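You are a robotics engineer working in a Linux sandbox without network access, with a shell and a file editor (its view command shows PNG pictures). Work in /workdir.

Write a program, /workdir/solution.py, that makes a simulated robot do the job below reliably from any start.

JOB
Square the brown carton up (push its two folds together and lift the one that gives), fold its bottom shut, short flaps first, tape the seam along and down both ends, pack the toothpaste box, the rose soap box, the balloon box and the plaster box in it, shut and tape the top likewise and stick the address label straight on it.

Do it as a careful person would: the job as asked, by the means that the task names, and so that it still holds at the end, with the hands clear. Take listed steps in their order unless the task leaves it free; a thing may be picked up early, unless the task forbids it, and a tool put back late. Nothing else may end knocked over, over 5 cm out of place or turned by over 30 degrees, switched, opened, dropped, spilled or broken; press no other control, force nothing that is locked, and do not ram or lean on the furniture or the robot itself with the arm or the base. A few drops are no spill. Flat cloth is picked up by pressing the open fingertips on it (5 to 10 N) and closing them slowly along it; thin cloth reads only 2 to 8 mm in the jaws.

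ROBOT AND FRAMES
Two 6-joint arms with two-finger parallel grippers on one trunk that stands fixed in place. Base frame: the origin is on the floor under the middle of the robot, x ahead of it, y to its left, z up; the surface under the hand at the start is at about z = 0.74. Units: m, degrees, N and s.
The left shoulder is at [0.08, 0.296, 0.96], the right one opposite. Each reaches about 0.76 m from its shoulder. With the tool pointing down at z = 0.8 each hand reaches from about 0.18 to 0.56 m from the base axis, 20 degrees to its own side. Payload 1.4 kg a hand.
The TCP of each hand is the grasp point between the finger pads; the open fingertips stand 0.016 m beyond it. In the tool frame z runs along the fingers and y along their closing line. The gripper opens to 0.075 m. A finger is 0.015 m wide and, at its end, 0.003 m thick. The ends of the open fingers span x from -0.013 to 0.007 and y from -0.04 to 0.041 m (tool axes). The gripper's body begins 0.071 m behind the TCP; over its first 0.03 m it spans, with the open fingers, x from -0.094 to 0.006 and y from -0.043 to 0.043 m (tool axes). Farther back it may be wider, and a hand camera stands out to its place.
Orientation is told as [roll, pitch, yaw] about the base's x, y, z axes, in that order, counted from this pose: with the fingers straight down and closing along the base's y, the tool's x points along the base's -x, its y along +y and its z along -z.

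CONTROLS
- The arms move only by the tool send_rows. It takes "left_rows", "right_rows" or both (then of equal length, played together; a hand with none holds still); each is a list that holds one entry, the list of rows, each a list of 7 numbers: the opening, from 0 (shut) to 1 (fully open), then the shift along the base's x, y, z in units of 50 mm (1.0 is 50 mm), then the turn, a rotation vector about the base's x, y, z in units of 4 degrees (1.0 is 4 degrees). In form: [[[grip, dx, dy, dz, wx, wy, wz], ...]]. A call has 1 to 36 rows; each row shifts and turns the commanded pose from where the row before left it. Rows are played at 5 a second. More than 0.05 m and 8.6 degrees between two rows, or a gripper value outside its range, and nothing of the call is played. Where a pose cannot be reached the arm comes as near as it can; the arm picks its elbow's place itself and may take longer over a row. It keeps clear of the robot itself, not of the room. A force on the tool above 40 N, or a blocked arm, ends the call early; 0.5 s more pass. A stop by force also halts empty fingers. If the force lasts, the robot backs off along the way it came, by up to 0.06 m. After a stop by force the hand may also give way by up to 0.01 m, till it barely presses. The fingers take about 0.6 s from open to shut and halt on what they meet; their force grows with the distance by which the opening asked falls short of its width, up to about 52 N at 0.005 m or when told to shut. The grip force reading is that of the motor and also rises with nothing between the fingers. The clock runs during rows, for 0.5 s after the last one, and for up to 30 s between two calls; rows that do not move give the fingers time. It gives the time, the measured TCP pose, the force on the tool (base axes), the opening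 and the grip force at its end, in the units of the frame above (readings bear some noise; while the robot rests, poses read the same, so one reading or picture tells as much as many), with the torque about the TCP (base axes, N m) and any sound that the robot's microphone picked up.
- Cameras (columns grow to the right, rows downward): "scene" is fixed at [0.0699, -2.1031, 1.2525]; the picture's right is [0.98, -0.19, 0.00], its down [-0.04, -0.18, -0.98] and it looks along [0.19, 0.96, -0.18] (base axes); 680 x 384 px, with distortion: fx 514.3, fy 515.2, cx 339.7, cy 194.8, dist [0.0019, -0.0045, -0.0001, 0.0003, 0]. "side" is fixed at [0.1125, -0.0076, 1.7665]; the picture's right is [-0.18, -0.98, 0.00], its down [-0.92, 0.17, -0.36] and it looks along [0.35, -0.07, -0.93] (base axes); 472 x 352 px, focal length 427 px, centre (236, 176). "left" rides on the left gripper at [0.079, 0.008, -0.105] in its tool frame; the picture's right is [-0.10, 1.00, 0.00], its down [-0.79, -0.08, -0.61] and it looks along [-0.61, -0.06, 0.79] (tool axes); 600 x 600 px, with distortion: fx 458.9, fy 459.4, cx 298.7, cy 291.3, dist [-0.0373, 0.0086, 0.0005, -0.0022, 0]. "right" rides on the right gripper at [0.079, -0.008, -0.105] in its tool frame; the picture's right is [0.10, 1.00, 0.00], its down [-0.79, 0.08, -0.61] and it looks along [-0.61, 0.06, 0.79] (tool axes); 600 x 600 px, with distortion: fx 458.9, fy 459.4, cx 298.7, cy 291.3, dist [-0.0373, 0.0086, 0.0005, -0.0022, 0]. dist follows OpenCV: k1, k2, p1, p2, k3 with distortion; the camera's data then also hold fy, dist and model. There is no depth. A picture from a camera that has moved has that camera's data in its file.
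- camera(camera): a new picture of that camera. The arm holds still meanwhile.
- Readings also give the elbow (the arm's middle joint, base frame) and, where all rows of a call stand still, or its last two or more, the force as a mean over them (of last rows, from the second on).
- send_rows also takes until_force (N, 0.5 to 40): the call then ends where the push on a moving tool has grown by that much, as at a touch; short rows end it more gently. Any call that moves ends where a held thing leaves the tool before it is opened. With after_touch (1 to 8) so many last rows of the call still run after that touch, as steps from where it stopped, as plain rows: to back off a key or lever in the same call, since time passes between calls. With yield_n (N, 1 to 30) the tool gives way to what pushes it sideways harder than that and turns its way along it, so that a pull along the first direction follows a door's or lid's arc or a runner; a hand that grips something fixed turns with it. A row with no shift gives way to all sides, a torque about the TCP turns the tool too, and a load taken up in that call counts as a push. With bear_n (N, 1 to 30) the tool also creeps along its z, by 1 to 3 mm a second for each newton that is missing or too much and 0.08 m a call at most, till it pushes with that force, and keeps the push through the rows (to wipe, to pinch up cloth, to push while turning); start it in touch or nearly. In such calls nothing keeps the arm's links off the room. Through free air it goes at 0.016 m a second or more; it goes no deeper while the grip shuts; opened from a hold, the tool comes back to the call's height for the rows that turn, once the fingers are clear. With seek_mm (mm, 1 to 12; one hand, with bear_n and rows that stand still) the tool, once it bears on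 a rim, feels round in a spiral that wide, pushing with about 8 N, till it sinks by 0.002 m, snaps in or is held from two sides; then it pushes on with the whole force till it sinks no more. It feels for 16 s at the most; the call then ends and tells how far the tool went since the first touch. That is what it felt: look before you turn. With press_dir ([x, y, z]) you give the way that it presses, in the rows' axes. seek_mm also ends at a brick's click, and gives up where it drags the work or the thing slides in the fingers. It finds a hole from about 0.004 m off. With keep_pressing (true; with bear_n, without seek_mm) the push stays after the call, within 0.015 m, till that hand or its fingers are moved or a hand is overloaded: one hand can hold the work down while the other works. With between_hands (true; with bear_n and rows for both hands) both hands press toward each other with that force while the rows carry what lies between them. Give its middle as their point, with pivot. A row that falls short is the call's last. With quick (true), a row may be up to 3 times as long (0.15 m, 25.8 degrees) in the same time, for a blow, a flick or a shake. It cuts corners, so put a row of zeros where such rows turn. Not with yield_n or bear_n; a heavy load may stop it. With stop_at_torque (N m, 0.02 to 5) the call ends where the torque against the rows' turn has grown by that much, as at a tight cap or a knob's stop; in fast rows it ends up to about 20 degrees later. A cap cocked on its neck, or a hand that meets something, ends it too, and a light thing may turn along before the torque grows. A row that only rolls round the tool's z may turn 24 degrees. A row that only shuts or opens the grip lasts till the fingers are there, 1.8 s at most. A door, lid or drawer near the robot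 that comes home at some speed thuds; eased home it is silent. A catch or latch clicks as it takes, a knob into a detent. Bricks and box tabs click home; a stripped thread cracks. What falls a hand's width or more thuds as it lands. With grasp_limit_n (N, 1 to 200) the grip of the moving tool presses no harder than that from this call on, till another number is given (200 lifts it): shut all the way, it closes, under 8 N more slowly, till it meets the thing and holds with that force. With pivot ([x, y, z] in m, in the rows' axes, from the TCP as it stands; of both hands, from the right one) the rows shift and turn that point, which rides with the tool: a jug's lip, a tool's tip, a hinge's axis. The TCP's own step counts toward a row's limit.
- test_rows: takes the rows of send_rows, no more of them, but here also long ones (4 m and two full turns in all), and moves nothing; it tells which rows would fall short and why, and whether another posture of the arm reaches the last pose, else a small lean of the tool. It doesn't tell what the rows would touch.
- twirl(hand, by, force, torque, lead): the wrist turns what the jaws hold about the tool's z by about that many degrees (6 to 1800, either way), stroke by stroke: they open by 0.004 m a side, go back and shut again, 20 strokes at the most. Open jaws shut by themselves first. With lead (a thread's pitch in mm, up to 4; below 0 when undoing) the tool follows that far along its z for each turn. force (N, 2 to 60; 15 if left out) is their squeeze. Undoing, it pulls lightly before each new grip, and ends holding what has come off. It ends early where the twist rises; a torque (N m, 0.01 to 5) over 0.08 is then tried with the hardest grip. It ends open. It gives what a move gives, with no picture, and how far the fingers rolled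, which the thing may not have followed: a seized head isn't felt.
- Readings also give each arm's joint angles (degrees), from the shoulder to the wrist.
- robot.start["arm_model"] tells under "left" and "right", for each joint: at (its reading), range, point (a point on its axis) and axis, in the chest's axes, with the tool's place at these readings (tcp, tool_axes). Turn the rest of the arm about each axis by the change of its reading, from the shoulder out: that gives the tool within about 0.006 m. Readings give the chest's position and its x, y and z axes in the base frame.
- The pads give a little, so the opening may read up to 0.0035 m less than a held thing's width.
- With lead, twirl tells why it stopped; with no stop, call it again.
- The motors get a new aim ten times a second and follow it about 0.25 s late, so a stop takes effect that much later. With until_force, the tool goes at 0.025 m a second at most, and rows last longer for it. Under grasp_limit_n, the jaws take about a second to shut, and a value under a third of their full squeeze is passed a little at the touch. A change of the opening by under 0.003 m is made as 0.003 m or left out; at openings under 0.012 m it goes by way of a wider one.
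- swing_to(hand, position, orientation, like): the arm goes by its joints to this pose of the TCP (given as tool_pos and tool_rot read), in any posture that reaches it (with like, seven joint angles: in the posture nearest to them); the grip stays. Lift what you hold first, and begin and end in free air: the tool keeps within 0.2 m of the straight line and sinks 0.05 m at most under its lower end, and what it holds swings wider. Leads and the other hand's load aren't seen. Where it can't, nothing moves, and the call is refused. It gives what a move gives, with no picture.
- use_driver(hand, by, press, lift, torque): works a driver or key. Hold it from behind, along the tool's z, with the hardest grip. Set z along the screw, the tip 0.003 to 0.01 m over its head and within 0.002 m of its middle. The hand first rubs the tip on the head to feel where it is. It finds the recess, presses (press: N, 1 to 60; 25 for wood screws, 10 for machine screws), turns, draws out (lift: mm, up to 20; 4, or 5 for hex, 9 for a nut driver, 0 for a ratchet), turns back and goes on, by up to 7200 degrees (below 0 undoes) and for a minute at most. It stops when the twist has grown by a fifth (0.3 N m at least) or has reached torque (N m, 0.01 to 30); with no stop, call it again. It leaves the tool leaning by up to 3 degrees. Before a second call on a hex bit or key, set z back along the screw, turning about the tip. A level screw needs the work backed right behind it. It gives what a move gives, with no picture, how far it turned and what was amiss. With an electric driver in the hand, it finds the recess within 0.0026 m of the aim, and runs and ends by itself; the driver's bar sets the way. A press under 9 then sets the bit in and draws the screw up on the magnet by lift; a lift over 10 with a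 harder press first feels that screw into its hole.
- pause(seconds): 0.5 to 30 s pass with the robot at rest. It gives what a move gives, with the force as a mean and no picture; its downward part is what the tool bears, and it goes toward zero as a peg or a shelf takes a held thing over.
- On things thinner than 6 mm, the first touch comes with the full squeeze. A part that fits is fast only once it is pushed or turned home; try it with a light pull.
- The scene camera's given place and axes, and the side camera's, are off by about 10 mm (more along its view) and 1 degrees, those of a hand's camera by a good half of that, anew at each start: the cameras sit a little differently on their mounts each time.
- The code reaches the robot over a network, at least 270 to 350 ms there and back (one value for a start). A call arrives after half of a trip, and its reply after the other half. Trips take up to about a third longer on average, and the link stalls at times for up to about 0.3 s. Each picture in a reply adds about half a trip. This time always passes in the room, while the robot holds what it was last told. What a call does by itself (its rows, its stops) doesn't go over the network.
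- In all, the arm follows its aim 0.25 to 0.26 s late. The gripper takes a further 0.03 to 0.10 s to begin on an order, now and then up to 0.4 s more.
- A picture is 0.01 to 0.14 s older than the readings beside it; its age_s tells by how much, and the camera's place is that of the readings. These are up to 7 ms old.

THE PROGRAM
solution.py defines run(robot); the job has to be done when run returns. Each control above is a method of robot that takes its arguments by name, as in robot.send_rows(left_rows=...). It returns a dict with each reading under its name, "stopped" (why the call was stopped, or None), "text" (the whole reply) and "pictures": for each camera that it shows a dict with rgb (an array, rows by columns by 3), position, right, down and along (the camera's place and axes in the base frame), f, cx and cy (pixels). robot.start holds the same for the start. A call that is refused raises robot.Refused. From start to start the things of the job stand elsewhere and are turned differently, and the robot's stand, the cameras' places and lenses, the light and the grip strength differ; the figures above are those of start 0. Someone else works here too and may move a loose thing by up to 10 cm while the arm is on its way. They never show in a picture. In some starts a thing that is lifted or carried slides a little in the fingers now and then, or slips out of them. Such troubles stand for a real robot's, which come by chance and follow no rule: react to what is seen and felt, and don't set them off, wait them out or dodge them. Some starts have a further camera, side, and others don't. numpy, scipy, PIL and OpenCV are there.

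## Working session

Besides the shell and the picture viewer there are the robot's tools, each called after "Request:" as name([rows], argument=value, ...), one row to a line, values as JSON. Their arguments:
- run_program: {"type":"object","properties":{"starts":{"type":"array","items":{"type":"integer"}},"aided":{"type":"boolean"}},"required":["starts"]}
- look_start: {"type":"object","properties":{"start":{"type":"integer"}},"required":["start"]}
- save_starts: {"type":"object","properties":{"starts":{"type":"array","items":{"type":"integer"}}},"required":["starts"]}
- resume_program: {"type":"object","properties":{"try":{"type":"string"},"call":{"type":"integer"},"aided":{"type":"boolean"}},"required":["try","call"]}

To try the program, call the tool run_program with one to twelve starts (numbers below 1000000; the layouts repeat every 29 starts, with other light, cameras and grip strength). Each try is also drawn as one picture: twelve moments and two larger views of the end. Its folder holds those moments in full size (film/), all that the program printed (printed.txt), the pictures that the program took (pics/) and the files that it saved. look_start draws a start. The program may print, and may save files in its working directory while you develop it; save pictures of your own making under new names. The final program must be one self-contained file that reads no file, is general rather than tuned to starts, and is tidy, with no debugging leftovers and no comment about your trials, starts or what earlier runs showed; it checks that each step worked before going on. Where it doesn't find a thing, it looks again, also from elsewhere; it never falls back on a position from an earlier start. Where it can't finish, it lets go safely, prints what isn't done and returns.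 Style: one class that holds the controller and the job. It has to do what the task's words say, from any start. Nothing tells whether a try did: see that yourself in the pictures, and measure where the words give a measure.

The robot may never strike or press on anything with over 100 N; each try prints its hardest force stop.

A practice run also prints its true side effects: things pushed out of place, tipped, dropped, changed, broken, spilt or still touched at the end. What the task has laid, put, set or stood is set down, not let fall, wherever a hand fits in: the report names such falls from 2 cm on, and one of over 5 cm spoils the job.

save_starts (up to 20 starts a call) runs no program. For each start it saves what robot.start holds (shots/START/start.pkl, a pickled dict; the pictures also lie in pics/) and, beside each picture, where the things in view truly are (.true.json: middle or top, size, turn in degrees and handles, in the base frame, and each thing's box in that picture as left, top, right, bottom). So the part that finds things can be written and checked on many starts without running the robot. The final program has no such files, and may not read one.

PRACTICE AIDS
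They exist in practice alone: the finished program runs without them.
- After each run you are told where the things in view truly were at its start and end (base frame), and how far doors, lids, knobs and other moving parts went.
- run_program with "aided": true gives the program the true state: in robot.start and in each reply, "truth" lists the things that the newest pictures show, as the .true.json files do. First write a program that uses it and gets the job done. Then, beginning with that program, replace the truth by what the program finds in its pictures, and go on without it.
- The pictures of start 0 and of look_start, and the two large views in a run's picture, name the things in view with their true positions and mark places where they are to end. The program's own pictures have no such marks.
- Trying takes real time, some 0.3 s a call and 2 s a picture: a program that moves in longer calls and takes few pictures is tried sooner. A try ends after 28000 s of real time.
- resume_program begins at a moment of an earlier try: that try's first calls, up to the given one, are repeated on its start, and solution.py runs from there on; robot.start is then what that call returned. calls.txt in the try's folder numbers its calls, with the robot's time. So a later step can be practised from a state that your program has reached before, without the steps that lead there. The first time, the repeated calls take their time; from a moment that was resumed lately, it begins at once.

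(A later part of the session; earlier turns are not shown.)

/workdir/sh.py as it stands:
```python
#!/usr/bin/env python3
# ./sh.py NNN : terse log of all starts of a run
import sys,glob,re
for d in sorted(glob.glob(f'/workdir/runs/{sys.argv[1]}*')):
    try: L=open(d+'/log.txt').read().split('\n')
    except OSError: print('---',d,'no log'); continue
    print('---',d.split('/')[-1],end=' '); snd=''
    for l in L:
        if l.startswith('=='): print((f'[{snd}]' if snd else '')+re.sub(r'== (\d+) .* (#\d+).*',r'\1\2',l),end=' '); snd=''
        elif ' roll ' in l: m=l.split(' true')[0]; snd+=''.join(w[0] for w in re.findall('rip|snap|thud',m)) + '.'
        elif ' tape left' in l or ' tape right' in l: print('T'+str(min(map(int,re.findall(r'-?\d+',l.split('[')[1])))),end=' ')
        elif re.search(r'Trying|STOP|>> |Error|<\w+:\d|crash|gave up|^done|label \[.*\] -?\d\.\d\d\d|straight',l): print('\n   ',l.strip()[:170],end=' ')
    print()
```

Request:
run_program(starts=[15,16,17,18,19,20,36,39], aided=true)

```text
start 15: the program ran to its end; ended at 1445 s after 623 calls; force stops 3, the hardest at 46 N; side effects: none; picture: runs/089_start15/film.png
truly, at the start (base frame, m): brown carton middle [0.437, 0.085, 0.742], turned -92.0 degrees; toothpaste box middle [0.37, 0.298, 0.756], turned -88.0 degrees; brown carton inside top [0.392, 0.087, 0.828], turned -92.0 degrees; rose soap box middle [0.462, 0.295, 0.755], turned -83.0 degrees; balloon box middle [0.615, 0.505, 0.758], turned -173.0 degrees; plaster box middle [0.4, -0.263, 0.753], turned -94.0 degrees; address label middle [0.577, 0.325, 0.815], turned -71.0 degrees; brown carton back bottom flap middle [0.337, -0.081, 0.752], turned to 0.0 degrees (shut 90.0, open 0.0);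 brown carton front bottom flap middle [0.343, 0.089, 0.742], turned to 0.0 degrees (shut 90.0, open 0.0); brown carton back wall middle [0.431, -0.084, 0.752], turned to 178.0 degrees (shut 90.0, open 0.0); brown carton left bottom flap middle [0.348, 0.124, 0.749], turned to 0.0 degrees (shut 90.0, open 0.0); brown carton left wall middle [0.438, 0.12, 0.749], turned to 2.0 degrees (shut 90.0, open 0.0); label feeder middle [0.601, 0.334, 0.777], turned -71.0 degrees; brown carton back top flap middle [0.525, -0.088, 0.752], turned to 0.0 degrees (shut 90.0, open 0.0); brown carton left top flap middle [0.528, 0.117, 0.749], turned to 0.0 degrees (shut 90.0, open 0.0); brown carton front top flap middle [0.531, 0.082, 0.742], turned to 0.0 degrees (shut 90.0, open 0.0)
truly, at the end (base frame, m): brown carton middle [0.596, -0.127, 0.792], turned -113.0 degrees; toothpaste box middle [0.549, -0.111, 0.763], turned 67.0 degrees; brown carton inside top [0.516, -0.094, 0.748], turned -113.0 degrees; rose soap box middle [0.478, -0.121, 0.774], turned 67.0 degrees; balloon box middle [0.524, -0.137, 0.803], turned 65.0 degrees; plaster box middle [0.514, -0.034, 0.76], turned 68.0 degrees; address label middle [0.577, 0.325, 0.815], turned -71.0 degrees; blue tape gun middle [0.381, -0.543, 0.769], turned 39.0 degrees; brown carton right top flap middle [0.483, -0.172, 0.863], turned to 56.3 degrees (shut 90.0, open 0.0); brown carton right wall middle [0.469, -0.205, 0.792], turned to 90.2 degrees (shut 90.0, open 0.0); label feeder middle [0.601, 0.334, 0.777], turned -71.0 degrees; brown carton back top flap middle [0.437, -0.059, 0.886], turned to 0.4 degrees (shut 90.0, open 0.0); brown carton front top flap middle [0.596, -0.127, 0.886], turned to 0.0 degrees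 (shut 90.0, open 0.0); brown carton right bottom flap middle [0.486, -0.166, 0.745], turned to 89.8 degrees (shut 90.0, open 0.0)
truly, parts that move: brown carton back bottom flap turns from 90 (shut) to 0 (open) degrees: 0 at the start, -10.6 to 90.3 on the way, 90.1 at the end; brown carton front bottom flap turns from 90 (shut) to 0 (open) degrees: 0 at the start, -0.7 to 90.3 on the way, 90.1 at the end; brown carton back wall turns from 90 (shut) to 0 (open) degrees: 178 at the start, 45 to 178 on the way, 89.8 at the end; brown carton left bottom flap turns from 90 (shut) to 0 (open) degrees: 0 at the start, 0 to 126.3 on the way, 89.8 at the end; brown carton left wall turns from 90 (shut) to 0 (open) degrees: 2 at the start, 2 to 135 on the way, 90.2 at the end; brown carton back top flap turns from 90 (shut) to 0 (open) degrees: 0 at the start, -2.6 to 2.3 on the way, 0.4 at the end; brown carton left top flap turns from 90 (shut) to 0 (open) degrees: 0 at the start, 0 to 115.8 on the way, 65.2 at the end; brown carton front top flap turns from 90 (shut) to 0 (open) degrees: 0 at the start, -0.9 to 4.1 on the way, 0 at the end
gave up: fold the top shut

start 16: the program ran to its end; ended at 763 s after 327 calls; force stops 0; side effects: none; picture: runs/089_start16/film.png
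truly, at the start (base frame, m): brown carton middle [0.462, -0.055, 0.742], turned -78.0 degrees; toothpaste box middle [0.29, 0.231, 0.756], turned -101.0 degrees; brown carton inside top [0.419, -0.064, 0.828], turned -78.0 degrees; rose soap box middle [0.281, 0.093, 0.755], turned -126.0 degrees; balloon box middle [0.396, 0.215, 0.758], turned 3.0 degrees; plaster box middle [0.312, -0.293, 0.753], turned -99.0 degrees; address label middle [0.498, 0.211, 0.815], turned -77.0 degrees; brown carton left bottom flap middle [0.367, -0.039, 0.749], turned to 0.0 degrees (shut 90.0, open 0.0); brown carton front bottom flap middle [0.371, -0.074, 0.742], turned to 0.0 degrees (shut 90.0, open 0.0); label feeder middle [0.524, 0.217, 0.777], turned -77.0 degrees; brown carton left wall middle [0.455, -0.021, 0.749], turned to 2.0 degrees (shut 90.0, open 0.0); brown carton back bottom flap middle [0.405, -0.24, 0.752], turned to 0.0 degrees (shut 90.0, open 0.0); brown carton right bottom flap middle [0.415, -0.274, 0.745], turned to -0.0 degrees (shut 90.0, open 0.0); brown carton back wall middle [0.496, -0.222, 0.752], turned to 178.0 degrees (shut 90.0, open 0.0); brown carton left top flap middle [0.544, -0.003, 0.749], turned to 0.0 degrees (shut 90.0, open 0.0); brown carton right wall middle [0.504, -0.256, 0.745], turned to 2.0 degrees (shut 90.0, open 0.0)
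truly, at the end (base frame, m): brown carton middle [0.371, 0.018, 0.876], turned -120.0 degrees; toothpaste box middle [0.29, 0.231, 0.756], turned -101.0 degrees; brown carton inside top [0.446, -0.026, 0.921], turned -120.0 degrees; rose soap box middle [0.283, 0.372, 0.755], turned -180.0 degrees; balloon box middle [0.435, 0.346, 0.758], turned 30.0 degrees; plaster box middle [0.283, -0.425, 0.753], turned 30.0 degrees; address label middle [0.499, 0.212, 0.815], turned -78.0 degrees; blue tape gun middle [0.367, -0.534, 0.769], turned 38.0 degrees; brown carton right wall middle [0.385, -0.132, 0.876], turned to 89.5 degrees (shut 90.0, open 0.0); brown carton right bottom flap middle [0.406, -0.095, 0.925], turned to 87.1 degrees (shut 90.0, open 0.0); label feeder middle [0.524, 0.218, 0.777], turned -78.0 degrees; brown carton right top flap middle [0.384, -0.132, 0.787], turned to 0.0 degrees (shut 90.0, open 0.0); brown carton back bottom flap middle [0.496, -0.056, 0.959], turned to 41.7 degrees (shut 90.0, open 0.0); brown carton left wall middle [0.507, 0.079, 0.876], turned to 89.5 degrees (shut 90.0, open 0.0); brown carton left bottom flap middle [0.485, 0.042, 0.925], turned to 87.8 degrees (shut 90.0, open 0.0); brown carton front bottom flap middle [0.4, 0.001, 0.954], turned to 52.0 degrees (shut 90.0, open 0.0)
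truly, parts that move: brown carton left bottom flap turns from 90 (shut) to 0 (open) degrees: 0 at the start, 0 to 127.6 on the way, 87.8 at the end; brown carton front bottom flap turns from 90 (shut) to 0 (open) degrees: 0 at the start, -0.8 to 90.3 on the way, 52 at the end; brown carton left wall turns from 90 (shut) to 0 (open) degrees: 2 at the start, 2 to 135 on the way, 89.5 at the end; brown carton back bottom flap turns from 90 (shut) to 0 (open) degrees: 0 at the start, -6.8 to 84.4 on the way, 41.7 at the end; brown carton right bottom flap turns from 90 (shut) to 0 (open) degrees: -0 at the start, -0.1 to 131.6 on the way, 87.1 at the end; brown carton back wall turns from 90 (shut) to 0 (open) degrees: 178 at the start, 45 to 178 on the way, 90.5 at the end; brown carton left top flap turns from 90 (shut) to 0 (open) degrees: 0 at the start, 0 to 12.3 on the way, 1.3 at the end; brown carton right wall turns from 90 (shut) to 0 (open) degrees: 2 at the start, 2 to 135 on the way, 89.5 at the end
gave up: tape the bottom

start 17: the program ran to its end; ended at 435 s after 157 calls; force stops 0; side effects: sa soap on the floor; sa soap was dropped, not set down; rose soap box was let fall 71 cm into its place; picture: runs/089_start17/film.png
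truly, at the start (base frame, m): brown carton middle [0.456, -0.032, 0.742], turned -106.0 degrees; toothpaste box middle [0.317, 0.279, 0.756], turned -104.0 degrees; brown carton inside top [0.413, -0.02, 0.828], turned -106.0 degrees; rose soap box middle [0.414, 0.171, 0.755], turned 90.0 degrees; balloon box middle [0.426, 0.287, 0.758], turned -98.0 degrees; plaster box middle [0.377, -0.353, 0.753], turned -103.0 degrees; address label middle [0.526, 0.276, 0.815], turned -82.0 degrees; label feeder middle [0.552, 0.28, 0.777], turned -82.0 degrees; brown carton back bottom flap middle [0.32, -0.171, 0.752], turned to 0.0 degrees (shut 90.0, open 0.0); brown carton front bottom flap middle [0.366, -0.007, 0.742], turned to 0.0 degrees (shut 90.0, open 0.0); brown carton left bottom flap middle [0.379, 0.026, 0.749], turned to 0.0 degrees (shut 90.0, open 0.0); brown carton right bottom flap middle [0.314, -0.205, 0.745], turned to -0.0 degrees (shut 90.0, open 0.0); brown carton left wall middle [0.466, 0.002, 0.749], turned to 2.0 degrees (shut 90.0, open 0.0); brown carton back wall middle [0.41, -0.196, 0.752], turned to 178.0 degrees (shut 90.0, open 0.0); brown carton right wall middle [0.401, -0.23, 0.745], turned to 2.0 degrees (shut 90.0, open 0.0); brown carton left top flap middle [0.552, -0.023, 0.749], turned to 0.0 degrees (shut 90.0, open 0.0)
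truly, at the end (base frame, m): toothpaste box middle [0.317, 0.279, 0.756], turned -104.0 degrees; brown carton inside top [0.413, -0.02, 0.828], turned -106.0 degrees; balloon box middle [0.421, 0.373, 0.758], turned 120.0 degrees; plaster box middle [0.368, -0.356, 0.753], turned -103.0 degrees; address label middle [0.526, 0.276, 0.815], turned -82.0 degrees; blue tape gun middle [0.464, -0.447, 0.769], turned 12.0 degrees; brown carton right wall middle [0.401, -0.23, 0.745], turned to 2.0 degrees (shut 90.0, open 0.0); brown carton right bottom flap middle [0.314, -0.205, 0.745], turned to -0.0 degrees (shut 90.0, open 0.0); brown carton right top flap middle [0.488, -0.254, 0.745], turned to -0.0 degrees (shut 90.0, open 0.0); brown carton back wall middle [0.41, -0.196, 0.752], turned to 178.0 degrees (shut 90.0, open 0.0); brown carton back bottom flap middle [0.32, -0.171, 0.752], turned to 0.0 degrees (shut 90.0, open 0.0); label feeder middle [0.552, 0.28, 0.777], turned -82.0 degrees; brown carton back top flap middle [0.501, -0.221, 0.752], turned to 0.0 degrees (shut 90.0, open 0.0)
truly, parts that move: brown carton back bottom flap turns from 90 (shut) to 0 (open) degrees: 0 at the start, 0 to 0 on the way, 0 at the end; brown carton front bottom flap turns from 90 (shut) to 0 (open) degrees: 0 at the start, 0 to 0 on the way, 0 at the end; brown carton left bottom flap turns from 90 (shut) to 0 (open) degrees: 0 at the start, 0 to 0 on the way, 0 at the end; brown carton right bottom flap turns from 90 (shut) to 0 (open) degrees: -0 at the start, -0 to -0 on the way, -0 at the end; brown carton left wall turns from 90 (shut) to 0 (open) degrees: 2 at the start, 2 to 2 on the way, 2 at the end; brown carton back wall turns from 90 (shut) to 0 (open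) degrees: 178 at the start, 178 to 178 on the way, 178 at the end; brown carton right wall turns from 90 (shut) to 0 (open) degrees: 2 at the start, 2 to 2 on the way, 2 at the end; brown carton left top flap turns from 90 (shut) to 0 (open) degrees: 0 at the start, 0 to 0 on the way, 0 at the end
gave up: make room

start 18: the program ran to its end; ended at 1732 s after 772 calls; force stops 1, the hardest at 40 N; side effects: none; picture: runs/089_start18/film.png
truly, at the start (base frame, m): brown carton middle [0.524, 0.096, 0.742], turned -111.0 degrees; toothpaste box middle [0.377, 0.254, 0.756], turned -104.0 degrees; brown carton inside top [0.483, 0.112, 0.828], turned -111.0 degrees; rose soap box middle [0.471, 0.326, 0.755], turned -89.0 degrees; balloon box middle [0.426, 0.517, 0.758], turned -173.0 degrees; plaster box middle [0.366, -0.268, 0.753], turned -85.0 degrees; address label middle [0.623, 0.345, 0.815], turned -94.0 degrees; brown carton back bottom flap middle [0.375, -0.029, 0.752], turned to 0.0 degrees (shut 90.0, open 0.0); brown carton right bottom flap middle [0.366, -0.063, 0.745], turned to -0.0 degrees (shut 90.0, open 0.0); brown carton left bottom flap middle [0.453, 0.161, 0.749], turned to 0.0 degrees (shut 90.0, open 0.0); brown carton front bottom flap middle [0.437, 0.13, 0.742], turned to 0.0 degrees (shut 90.0, open 0.0); brown carton back wall middle [0.462, -0.063, 0.752], turned to 178.0 degrees (shut 90.0, open 0.0); brown carton left wall middle [0.537, 0.128, 0.749], turned to 2.0 degrees (shut 90.0, open 0.0); brown carton back top flap middle [0.55, -0.097, 0.752], turned to 0.0 degrees (shut 90.0, open 0.0); label feeder middle [0.649, 0.344, 0.777], turned -94.0 degrees; brown carton left top flap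 middle [0.621, 0.096, 0.749], turned to 0.0 degrees (shut 90.0, open 0.0)
truly, at the end (base frame, m): brown carton middle [0.396, -0.121, 0.876], turned -84.0 degrees; toothpaste box middle [0.361, 0.298, 0.756], turned -90.0 degrees; brown carton inside top [0.482, -0.111, 0.921], turned -84.0 degrees; rose soap box middle [0.471, 0.326, 0.755], turned -89.0 degrees; balloon box middle [0.426, 0.517, 0.758], turned -173.0 degrees; plaster box middle [0.342, -0.292, 0.753], turned 87.0 degrees; address label middle [0.623, 0.345, 0.815], turned -94.0 degrees; blue tape gun middle [0.379, -0.536, 0.769], turned 39.0 degrees; brown carton right wall middle [0.496, -0.234, 0.876], turned to 88.7 degrees (shut 90.0, open 0.0); brown carton right bottom flap middle [0.492, -0.191, 0.925], turned to 87.2 degrees (shut 90.0, open 0.0); brown carton front bottom flap middle [0.43, -0.117, 0.953], turned to 53.3 degrees (shut 90.0, open 0.0); brown carton right top flap middle [0.496, -0.235, 0.786], turned to -1.5 degrees (shut 90.0, open 0.0); brown carton back bottom flap middle [0.547, -0.108, 0.965], turned to 29.3 degrees (shut 90.0, open 0.0); brown carton left bottom flap middle [0.472, -0.035, 0.924], turned to 88.5 degrees (shut 90.0, open 0.0)
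truly, parts that move: brown carton back bottom flap turns from 90 (shut) to 0 (open) degrees: 0 at the start, -7.4 to 55.1 on the way, 29.3 at the end; brown carton right bottom flap turns from 90 (shut) to 0 (open) degrees: -0 at the start, -0.1 to 132.4 on the way, 87.2 at the end; brown carton left bottom flap turns from 90 (shut) to 0 (open) degrees: 0 at the start, 0 to 131.3 on the way, 88.5 at the end; brown carton front bottom flap turns from 90 (shut) to 0 (open) degrees: 0 at the start, -0.6 to 90.4 on the way, 53.3 at the end; brown carton back wall turns from 90 (shut) to 0 (open) degrees: 178 at the start, 45 to 178 on the way, 91.3 at the end; brown carton left wall turns from 90 (shut) to 0 (open) degrees: 2 at the start, 2 to 135 on the way, 88.7 at the end; brown carton back top flap turns from 90 (shut) to 0 (open) degrees: 0 at the start, -4.1 to 1.6 on the way, -0.2 at the end; brown carton left top flap turns from 90 (shut) to 0 (open) degrees: 0 at the start, -2.1 to 2.4 on the way, 1.4 at the end
gave up: tape the bottom

start 19: the program ran to its end; ended at 1332 s after 578 calls; force stops 0; side effects: none; picture: runs/089_start19/film.png
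truly, at the start (base frame, m): brown carton middle [0.469, -0.003, 0.742], turned -70.0 degrees; toothpaste box middle [0.395, 0.281, 0.756], turned 82.0 degrees; brown carton inside top [0.427, -0.018, 0.828], turned -70.0 degrees; rose soap box middle [0.488, 0.216, 0.755], turned -89.0 degrees; balloon box middle [0.496, 0.38, 0.758], turned 58.0 degrees; plaster box middle [0.404, -0.343, 0.753], turned -90.0 degrees; address label middle [0.651, 0.255, 0.815], turned -116.0 degrees; brown carton left bottom flap middle [0.373, 0.0, 0.749], turned to 0.0 degrees (shut 90.0, open 0.0); brown carton front bottom flap middle [0.381, -0.035, 0.742], turned to 0.0 degrees (shut 90.0, open 0.0); brown carton back bottom flap middle [0.439, -0.194, 0.752], turned to 0.0 degrees (shut 90.0, open 0.0); brown carton left wall middle [0.457, 0.03, 0.749], turned to 2.0 degrees (shut 90.0, open 0.0); brown carton right bottom flap middle [0.454, -0.226, 0.745], turned to -0.0 degrees (shut 90.0, open 0.0); brown carton back wall middle [0.527, -0.163, 0.752], turned to 178.0 degrees (shut 90.0, open 0.0); brown carton left top flap middle [0.542, 0.061, 0.749], turned to 0.0 degrees (shut 90.0, open 0.0); brown carton right wall middle [0.539, -0.196, 0.745], turned to 2.0 degrees (shut 90.0, open 0.0); brown carton front top flap middle [0.558, 0.029, 0.742], turned to 0.0 degrees (shut 90.0, open 0.0)
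truly, at the end (base frame, m): brown carton middle [0.554, -0.11, 0.792], turned -82.0 degrees; address label middle [0.428, -0.125, 0.845], turned -172.0 degrees; brown carton right top flap middle [0.479, -0.198, 0.839], turned to 90.0 degrees (shut 90.0, open 0.0); brown carton right wall middle [0.484, -0.24, 0.792], turned to 91.1 degrees (shut 90.0, open 0.0); brown carton back top flap middle [0.424, -0.124, 0.843], turned to 90.3 degrees (shut 90.0, open 0.0); brown carton back wall middle [0.381, -0.13, 0.792], turned to 88.9 degrees (shut 90.0, open 0.0); brown carton front top flap middle [0.511, -0.116, 0.843], turned to 90.2 degrees (shut 90.0, open 0.0); blue tape gun middle [0.618, -0.442, 0.769], turned 23.0 degrees
truly, parts that move: brown carton left bottom flap turns from 90 (shut) to 0 (open) degrees: 0 at the start, 0 to 129.1 on the way, 89.7 at the end; brown carton front bottom flap turns from 90 (shut) to 0 (open) degrees: 0 at the start, -0.8 to 90.3 on the way, 90 at the end; brown carton back bottom flap turns from 90 (shut) to 0 (open) degrees: 0 at the start, -6 to 90.1 on the way, 90 at the end; brown carton left wall turns from 90 (shut) to 0 (open) degrees: 2 at the start, 2 to 135 on the way, 91.1 at the end; brown carton right bottom flap turns from 90 (shut) to 0 (open) degrees: -0 at the start, -0.2 to 129.8 on the way, 89.7 at the end; brown carton back wall turns from 90 (shut) to 0 (open) degrees: 178 at the start, 45 to 178 on the way, 88.9 at the end; brown carton left top flap turns from 90 (shut) to 0 (open) degrees: 0 at the start, 0 to 130.3 on the way, 90 at the end; brown carton right wall turns from 90 (shut) to 0 (open) degrees: 2 at the start, 2 to 135 on the way, 91.1 at the end
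done

start 20: the program ran to its end; ended at 1438 s after 596 calls; force stops 0; side effects: none; picture: runs/089_start20/film.png
truly, at the start (base frame, m): brown carton middle [0.522, 0.074, 0.742], turned -96.0 degrees; toothpaste box middle [0.453, 0.426, 0.756], turned -92.0 degrees; brown carton inside top [0.477, 0.078, 0.828], turned -96.0 degrees; rose soap box middle [0.356, 0.263, 0.755], turned -94.0 degrees; balloon box middle [0.352, 0.421, 0.758], turned -65.0 degrees; plaster box middle [0.323, -0.295, 0.753], turned -102.0 degrees; address label middle [0.555, 0.299, 0.815], turned -56.0 degrees; brown carton back bottom flap middle [0.411, -0.086, 0.752], turned to 0.0 degrees (shut 90.0, open 0.0); brown carton right bottom flap middle [0.411, -0.121, 0.745], turned to -0.0 degrees (shut 90.0, open 0.0); brown carton front bottom flap middle [0.428, 0.083, 0.742], turned to 0.0 degrees (shut 90.0, open 0.0); brown carton left bottom flap middle [0.436, 0.118, 0.749], turned to 0.0 degrees (shut 90.0, open 0.0); brown carton back wall middle [0.504, -0.095, 0.752], turned to 178.0 degrees (shut 90.0, open 0.0); label feeder middle [0.577, 0.314, 0.777], turned -56.0 degrees; brown carton right wall middle [0.501, -0.131, 0.745], turned to 2.0 degrees (shut 90.0, open 0.0); brown carton left wall middle [0.525, 0.109, 0.749], turned to 2.0 degrees (shut 90.0, open 0.0); brown carton back top flap middle [0.598, -0.105, 0.752], turned to 0.0 degrees (shut 90.0, open 0.0)
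truly, at the end (base frame, m): brown carton middle [0.554, -0.074, 0.792], turned -83.0 degrees; address label middle [0.428, -0.084, 0.845], turned -174.0 degrees; blue tape gun middle [0.503, -0.3, 0.769], turned 4.0 degrees; brown carton right top flap middle [0.477, -0.16, 0.839], turned to 90.0 degrees (shut 90.0, open 0.0); brown carton right wall middle [0.481, -0.203, 0.792], turned to 91.0 degrees (shut 90.0, open 0.0); label feeder middle [0.577, 0.314, 0.777], turned -56.0 degrees; brown carton back top flap middle [0.424, -0.086, 0.843], turned to 90.2 degrees (shut 90.0, open 0.0); brown carton back wall middle [0.381, -0.09, 0.792], turned to 89.0 degrees (shut 90.0, open 0.0); brown carton front top flap middle [0.511, -0.079, 0.843], turned to 90.2 degrees (shut 90.0, open 0.0)
truly, parts that move: brown carton back bottom flap turns from 90 (shut) to 0 (open) degrees: 0 at the start, -8.1 to 90.2 on the way, 90 at the end; brown carton right bottom flap turns from 90 (shut) to 0 (open) degrees: -0 at the start, -0.1 to 130.8 on the way, 89.7 at the end; brown carton front bottom flap turns from 90 (shut) to 0 (open) degrees: 0 at the start, -1.1 to 90.3 on the way, 90 at the end; brown carton left bottom flap turns from 90 (shut) to 0 (open) degrees: 0 at the start, 0 to 128 on the way, 89.7 at the end; brown carton back wall turns from 90 (shut) to 0 (open) degrees: 178 at the start, 45 to 178 on the way, 89 at the end; brown carton right wall turns from 90 (shut) to 0 (open) degrees: 2 at the start, 2 to 135 on the way, 91 at the end; brown carton left wall turns from 90 (shut) to 0 (open) degrees: 2 at the start, 2 to 135 on the way, 91 at the end; brown carton back top flap turns from 90 (shut) to 0 (open) degrees: 0 at the start, -5.8 to 90.3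 on the way, 90.2 at the end
done

start 36: the program ran to its end; ended at 1216 s after 511 calls; force stops 0; side effects: none; picture: runs/089_start36/film.png
truly, at the start (base frame, m): toothpaste box middle [0.356, 0.324, 0.756], turned -120.0 degrees; brown carton inside top [0.458, 0.107, 0.828], turned -113.0 degrees; rose soap box middle [0.399, 0.479, 0.755], turned 108.0 degrees; balloon box middle [0.55, 0.483, 0.758], turned -98.0 degrees; plaster box middle [0.33, -0.27, 0.753], turned -87.0 degrees; address label middle [0.465, 0.331, 0.815], turned -98.0 degrees; brown carton back bottom flap middle [0.345, -0.029, 0.752], turned to 0.0 degrees (shut 90.0, open 0.0); brown carton right bottom flap middle [0.335, -0.063, 0.745], turned to -0.0 degrees (shut 90.0, open 0.0); brown carton back wall middle [0.432, -0.066, 0.752], turned to 178.0 degrees (shut 90.0, open 0.0); brown carton right wall middle [0.418, -0.099, 0.745], turned to 2.0 degrees (shut 90.0, open 0.0); brown carton front bottom flap middle [0.412, 0.127, 0.742], turned to 0.0 degrees (shut 90.0, open 0.0); brown carton left bottom flap middle [0.43, 0.158, 0.749], turned to 0.0 degrees (shut 90.0, open 0.0); brown carton back top flap middle [0.518, -0.103, 0.752], turned to 0.0 degrees (shut 90.0, open 0.0); brown carton right top flap middle [0.5, -0.134, 0.745], turned to -0.0 degrees (shut 90.0, open 0.0); brown carton left wall middle [0.512, 0.122, 0.749], turned to 2.0 degrees (shut 90.0, open 0.0); brown carton front top flap middle [0.585, 0.053, 0.742], turned to 0.0 degrees (shut 90.0, open 0.0)
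truly, at the end (base frame, m): brown carton middle [0.378, -0.152, 0.876], turned -82.0 degrees; toothpaste box middle [0.356, 0.324, 0.756], turned -120.0 degrees; brown carton inside top [0.464, -0.14, 0.921], turned -82.0 degrees; rose soap box middle [0.399, 0.479, 0.755], turned 108.0 degrees; balloon box middle [0.55, 0.483, 0.758], turned -98.0 degrees; plaster box middle [0.309, -0.401, 0.753], turned 90.0 degrees; address label middle [0.465, 0.331, 0.815], turned -98.0 degrees; brown carton right bottom flap middle [0.475, -0.218, 0.923], turned to 90.0 degrees (shut 90.0, open 0.0); brown carton right wall middle [0.481, -0.261, 0.876], turned to 89.6 degrees (shut 90.0, open 0.0); blue tape gun middle [0.371, -0.551, 0.769], turned 37.0 degrees; brown carton front bottom flap middle [0.421, -0.146, 0.927], turned to 90.3 degrees (shut 90.0, open 0.0); label feeder middle [0.491, 0.327, 0.777], turned -98.0 degrees; brown carton right top flap middle [0.481, -0.261, 0.787], turned to -0.0 degrees (shut 90.0, open 0.0); brown carton back bottom flap middle [0.508, -0.135, 0.927], turned to 90.2 degrees (shut 90.0, open 0.0); brown carton front top flap middle [0.379, -0.152, 0.783], turned to 0.7 degrees (shut 90.0, open 0.0); brown carton left bottom flap middle [0.453, -0.063, 0.923], turned to 90.0 degrees (shut 90.0, open 0.0)
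truly, parts that move: brown carton back bottom flap turns from 90 (shut) to 0 (open) degrees: 0 at the start, -6.5 to 90.3 on the way, 90.2 at the end; brown carton right bottom flap turns from 90 (shut) to 0 (open) degrees: -0 at the start, -0.1 to 131.8 on the way, 90 at the end; brown carton back wall turns from 90 (shut) to 0 (open) degrees: 178 at the start, 45 to 178 on the way, 90.4 at the end; brown carton right wall turns from 90 (shut) to 0 (open) degrees: 2 at the start, 2 to 135 on the way, 89.6 at the end; brown carton front bottom flap turns from 90 (shut) to 0 (open) degrees: 0 at the start, 0 to 90.3 on the way, 90.3 at the end; brown carton left bottom flap turns from 90 (shut) to 0 (open) degrees: 0 at the start, 0 to 130.5 on the way, 90 at the end; brown carton back top flap turns from 90 (shut) to 0 (open) degrees: 0 at the start, -2 to 1.8 on the way, 0.3 at the end; brown carton right top flap turns from 90 (shut) to 0 (open) degrees: -0 at the start, -0 to -0 on the way, -0 at the end
gave up: tape the bottom

start 39: the program ran to its end; ended at 1181 s after 489 calls; force stops 0; side effects: none; picture: runs/089_start39/film.png
truly, at the start (base frame, m): brown carton middle [0.483, 0.148, 0.742], turned -85.0 degrees; toothpaste box middle [0.41, 0.369, 0.756], turned 103.0 degrees; brown carton inside top [0.438, 0.144, 0.828], turned -85.0 degrees; rose soap box middle [0.519, 0.344, 0.755], turned -51.0 degrees; balloon box middle [0.436, 0.506, 0.758], turned -56.0 degrees; plaster box middle [0.471, -0.193, 0.753], turned -78.0 degrees; address label middle [0.651, 0.356, 0.815], turned -95.0 degrees; brown carton back bottom flap middle [0.404, -0.029, 0.752], turned to 0.0 degrees (shut 90.0, open 0.0); brown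 carton right bottom flap middle [0.411, -0.064, 0.745], turned to -0.0 degrees (shut 90.0, open 0.0); brown carton front bottom flap middle [0.389, 0.14, 0.742], turned to 0.0 degrees (shut 90.0, open 0.0); brown carton left bottom flap middle [0.39, 0.175, 0.749], turned to 0.0 degrees (shut 90.0, open 0.0); brown carton back wall middle [0.497, -0.021, 0.752], turned to 178.0 degrees (shut 90.0, open 0.0); brown carton right wall middle [0.5, -0.056, 0.745], turned to 2.0 degrees (shut 90.0, open 0.0); brown carton left wall middle [0.48, 0.183, 0.749], turned to 2.0 degrees (shut 90.0, open 0.0); brown carton back top flap middle [0.591, -0.013, 0.752], turned to 0.0 degrees (shut 90.0, open 0.0); brown carton right top flap middle [0.59, -0.048, 0.745], turned to -0.0 degrees (shut 90.0, open 0.0)
truly, at the end (base frame, m): brown carton middle [0.375, -0.141, 0.876], turned -82.0 degrees; toothpaste box middle [0.41, 0.369, 0.756], turned 103.0 degrees; brown carton inside top [0.461, -0.13, 0.921], turned -82.0 degrees; rose soap box middle [0.519, 0.344, 0.755], turned -51.0 degrees; balloon box middle [0.436, 0.506, 0.758], turned -56.0 degrees; plaster box middle [0.343, -0.354, 0.753], turned 118.0 degrees; address label middle [0.651, 0.356, 0.815], turned -95.0 degrees; brown carton right bottom flap middle [0.47, -0.206, 0.923], turned to 90.0 degrees (shut 90.0, open 0.0); brown carton right wall middle [0.477, -0.249, 0.876], turned to 90.9 degrees (shut 90.0, open 0.0); blue tape gun middle [0.37, -0.507, 0.769], turned 43.0 degrees; brown carton front bottom flap middle [0.418, -0.135, 0.927], turned to 90.3 degrees (shut 90.0, open 0.0); brown carton right top flap middle [0.477, -0.249, 0.787], turned to 0.0 degrees (shut 90.0, open 0.0); brown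 carton back bottom flap middle [0.504, -0.121, 0.927], turned to 90.2 degrees (shut 90.0, open 0.0); brown carton front top flap middle [0.376, -0.141, 0.783], turned to 1.0 degrees (shut 90.0, open 0.0); brown carton left bottom flap middle [0.451, -0.05, 0.923], turned to 90.0 degrees (shut 90.0, open 0.0); brown carton back wall middle [0.547, -0.115, 0.876], turned to 89.1 degrees (shut 90.0, open 0.0)
truly, parts that move: brown carton back bottom flap turns from 90 (shut) to 0 (open) degrees: 0 at the start, -6 to 90.3 on the way, 90.2 at the end; brown carton right bottom flap turns from 90 (shut) to 0 (open) degrees: -0 at the start, -0.1 to 131.1 on the way, 90 at the end; brown carton front bottom flap turns from 90 (shut) to 0 (open) degrees: 0 at the start, 0 to 90.3 on the way, 90.3 at the end; brown carton left bottom flap turns from 90 (shut) to 0 (open) degrees: 0 at the start, 0 to 128.3 on the way, 90 at the end; brown carton back wall turns from 90 (shut) to 0 (open) degrees: 178 at the start, 45 to 178 on the way, 89.1 at the end; brown carton right wall turns from 90 (shut) to 0 (open) degrees: 2 at the start, 2 to 135 on the way, 90.9 at the end; brown carton left wall turns from 90 (shut) to 0 (open) degrees: 2 at the start, 2 to 135 on the way, 90.9 at the end; brown carton back top flap turns from 90 (shut) to 0 (open) degrees: 0 at the start, -5.6 to 1.4 on the way, 0.7 at the end
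gave up: tape the bottom
```

```bash
cd /workdir && ./sh.py 089 | sed 's/\[[.rs]*\]//g; s/ T[0-9-]*//g' | cut -c1-170
```

```text
--- 089_start15 0#0 1#28 2#56 3#106 4#119 5#164 6#263 7#287 8#328 
    STOP #344 stopped in row 17 (left hand): the held thing left the tool; the commanded pose is now the measured one 
   rying to pack the rose soap box: stopped in row 17 (left hand): the held thing left the tool; the commanded pose is now the measured one. 
    play:532<play:1822<travel:622<bring:635<pack:1636 #344 
   rying to pack the rose soap box: the rose soap box cannot be gripped. 
    take:973<pack:1629<<lambda>:1775<guarded:1872<<lambda>:1880 #397 
    STOP #419 stopped in row 14 (left hand): the held thing left the tool; the commanded pose is now the measured one 
   rying to pack the rose soap box: stopped in row 14 (left hand): the held thing left the tool; the commanded pose is now the measured one. 
    play:532<play:1822<travel:622<bring:635<pack:1636 #419 9#461 
    STOP #488 stopped in row 7 (left hand): the held thing left the tool; the commanded pose is now the measured one 
   rying to pack the balloon box: stopped in row 7 (left hand): the held thing left the tool; the commanded pose is now the measured one. 
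    play:532<play:1822<travel:622<bring:635<pack:1636 #488 10#522 11#544 
    STOP #565 stopped in row 23 (right hand): the force on the tool passed its limit at 41 N (the readings are from after the stop); t 
   rying to fold the top shut: stopped in row 23 (right hand): the force on the tool passed its limit at 41 N (the readings are from after the stop); the commanded pose i
    play:532<play:1822<move:552<fold_three:1374<fold_flaps:1398 #565 
   rying to fold the top shut: the carton has been moved. 
    confirm:863<fold_flaps:1403<guarded:1872<<lambda>:1880 #582 
    STOP #600 stopped in row 19 (right hand): the force on the tool passed its limit at 46 N (the readings are from after the stop); t 
   rying to fold the top shut: stopped in row 19 (right hand): the force on the tool passed its limit at 46 N (the readings are from after the stop); the commanded pose i
    play:532<play:1822<move:552<fold_flaps:1404<guarded:1872 #600 
    STOP #616 stopped in row 19 (right hand): the force on the tool passed its limit at 43 N (the readings are from after the stop); t 
   rying to fold the top shut: stopped in row 19 (right hand): the force on the tool passed its limit at 43 N (the readings are from after the stop); the commanded pose i
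    play:532<play:1822<move:552<fold_flaps:1404<guarded:1872 #616 
    gave up: fold the top shut 
--- 089_start16 0#0 1#28 2#81 3#135 4#148 5#193 
   rying to tape the bottom: the carton is not to be seen at the tape gun. 
    sight_gun:1453<lay_strip:1512<tape_seam:1554<guarded:1872<<lambda>:1880 #248 
   rying to tape the bottom: the carton has been moved. 
    confirm:863<drag:1164<shift:1317<tape_seam:1552<guarded:1872 #277 
    >> #295 left hand out of reach, approached as far as the arm can: row 3 (row 3: joint 6 at its end (1 is at the shoulder); short by 0.005 m and 1.0 degrees) 
   rying to tape the bottom: an arm cannot get there. 
    play:532<play:1822<travel:622<look:800<tape_shows:1536 #295 
   rying to tape the bottom: the carton has been moved. 
    confirm:863<drag:1164<shift:1317<tape_seam:1552<guarded:1872 #318 
    gave up: tape the bottom 
--- 089_start17 0#0 1#32 
    >> #71 right hand out of reach, approached as far as the arm can: row 2 (row 2: the arm would meet the robot's body; short by 0.005 m and 0.0 degrees) 
   rying to make room: an arm cannot get there. 
    play:532<play:1822<move:552<go:555<put:989 #71 
    >> #94 right hand out of reach, approached as far as the arm can: row 2 (row 2: the arm would meet the robot's body; short by 0.004 m and 0.0 degrees) 
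   rying to make room: an arm cannot get there. 
    play:532<play:1822<move:552<go:555<put:989 #94 
    >> #118 right hand out of reach, approached as far as the arm can: row 2 (row 2: the arm would meet the robot's body; short by 0.004 m and 0.0 degrees) 
   rying to make room: an arm cannot get there. 
    play:532<play:1822<move:552<go:555<put:989 #118 
    >> #142 right hand out of reach, approached as far as the arm can: row 3 (row 3: the arm would meet the robot's body; short by 0.009 m and 0.0 degrees) 
   rying to make room: an arm cannot get there. 
    play:532<play:1822<move:552<go:555<put:989 #142 
    gave up: make room 
--- 089_start18 0#0 1#28 2#72 
    STOP #110 stopped in row 3 (left hand): the force on the tool passed its limit at 40 N (the readings are from after the stop); the 
   rying to square the carton up: stopped in row 3 (left hand): the force on the tool passed its limit at 40 N (the readings are from after the stop); the commanded pose 
    play:532<play:1822<move:552<open_tube:1249<square_up:1264 #110 3#197 4#211 5#256 
   rying to tape the bottom: the carton cannot be put in its place. 
    shift:1320<tape_seam:1552<guarded:1872<<lambda>:1880 #418 
   rying to tape the bottom: the carton cannot be put in its place. 
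    shift:1320<tape_seam:1552<guarded:1872<<lambda>:1880 #498 
   rying to tape the bottom: the tape does not take. 
    tape_seam:1556<guarded:1872<<lambda>:1880 #730 
   rying to tape the bottom: the carton has been moved. 
    confirm:863<drag:1164<shift:1317<tape_seam:1552<guarded:1872 #763 
    gave up: tape the bottom 
--- 089_start19 0#0 1#28 2#69 3#119 4#132 5#177 6#260 7#284 8#317 9#339 10#360 11#385 12#430 13#531 14#548 15#557 
    #562 label [-2 -2] 0.27253567942463874 64 16#562 17#577 
    done 
--- 089_start20 0#0 1#28 2#69 3#120 4#133 5#178 6#261 7#285 8#319 9#341 10#363 11#386 12#431 
    STOP #499 stopped in row 25 (right hand): the held thing left the tool; the commanded pose is now the measured one 
   rying to tape the top: stopped in row 25 (right hand): the held thing left the tool; the commanded pose is now the measured one. 
    play:532<play:1822<travel:622<bring:635<put:986 #499 13#536 14#566 15#575 
    #580 label [-3  2] -0.11302092250669213 64 16#580 17#595 
    done 
--- 089_start36 0#0 1#28 2#58 3#108 4#122 
   rying to fold the bottom shut: the flaps do not shut. 
    fold_flaps:1417<guarded:1872<<lambda>:1880 #167 5#196 
    >> #263 right hand out of reach, approached as far as the arm can: row 1 (row 1: the arm would meet the other arm; short by 0.007 m and 0.0 degrees) 
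   rying to tape the bottom: an arm cannot get there. 
    play:532<play:1822<move:552<roll:1480<lay_strip:1518 #263 
    >> #333 right hand out of reach, approached as far as the arm can: row 3 (row 3: the arm would meet the other arm; short by 0.005 m and 0.0 degrees) 
   rying to tape the bottom: an arm cannot get there. 
    play:532<play:1822<move:552<roll:1480<lay_strip:1518 #333 
    >> #407 right hand out of reach, approached as far as the arm can: row 1 (row 1: the arm would meet the other arm; short by 0.004 m and 0.0 degrees) 
   rying to tape the bottom: an arm cannot get there. 
    play:532<play:1822<move:552<roll:1480<lay_strip:1518 #407 
    >> #497 right hand out of reach, approached as far as the arm can: row 3 (row 3: the arm would meet the other arm; short by 0.005 m and 2.0 degrees) 
   rying to tape the bottom: an arm cannot get there. 
    play:532<play:1822<move:552<roll:1480<lay_strip:1519 #497 
    gave up: tape the bottom 
--- 089_start39 0#0 1#28 2#57 3#107 4#120 5#165 
    >> #237 right hand out of reach, approached as far as the arm can: row 1 (row 1: the arm would meet the other arm; short by 0.006 m and 0.0 degrees) 
   rying to tape the bottom: an arm cannot get there. 
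    play:532<play:1822<move:552<roll:1480<lay_strip:1518 #237 
    >> #327 right hand out of reach, approached as far as the arm can: row 1 (row 1: the arm would meet the other arm; short by 0.005 m and 0.0 degrees) 
   rying to tape the bottom: an arm cannot get there. 
    play:532<play:1822<move:552<roll:1480<lay_strip:1518 #327 
    >> #401 right hand out of reach, approached as far as the arm can: row 1 (row 1: the arm would meet the other arm; short by 0.007 m and 0.0 degrees) 
   rying to tape the bottom: an arm cannot get there. 
    play:532<play:1822<move:552<roll:1480<lay_strip:1519 #401 
    >> #474 right hand out of reach, approached as far as the arm can: row 1 (row 1: the arm would meet the other arm; short by 0.007 m and 0.0 degrees) 
   rying to tape the bottom: an arm cannot get there. 
    play:532<play:1822<move:552<roll:1480<lay_strip:1518 #474 
    gave up: tape the bottom 
```

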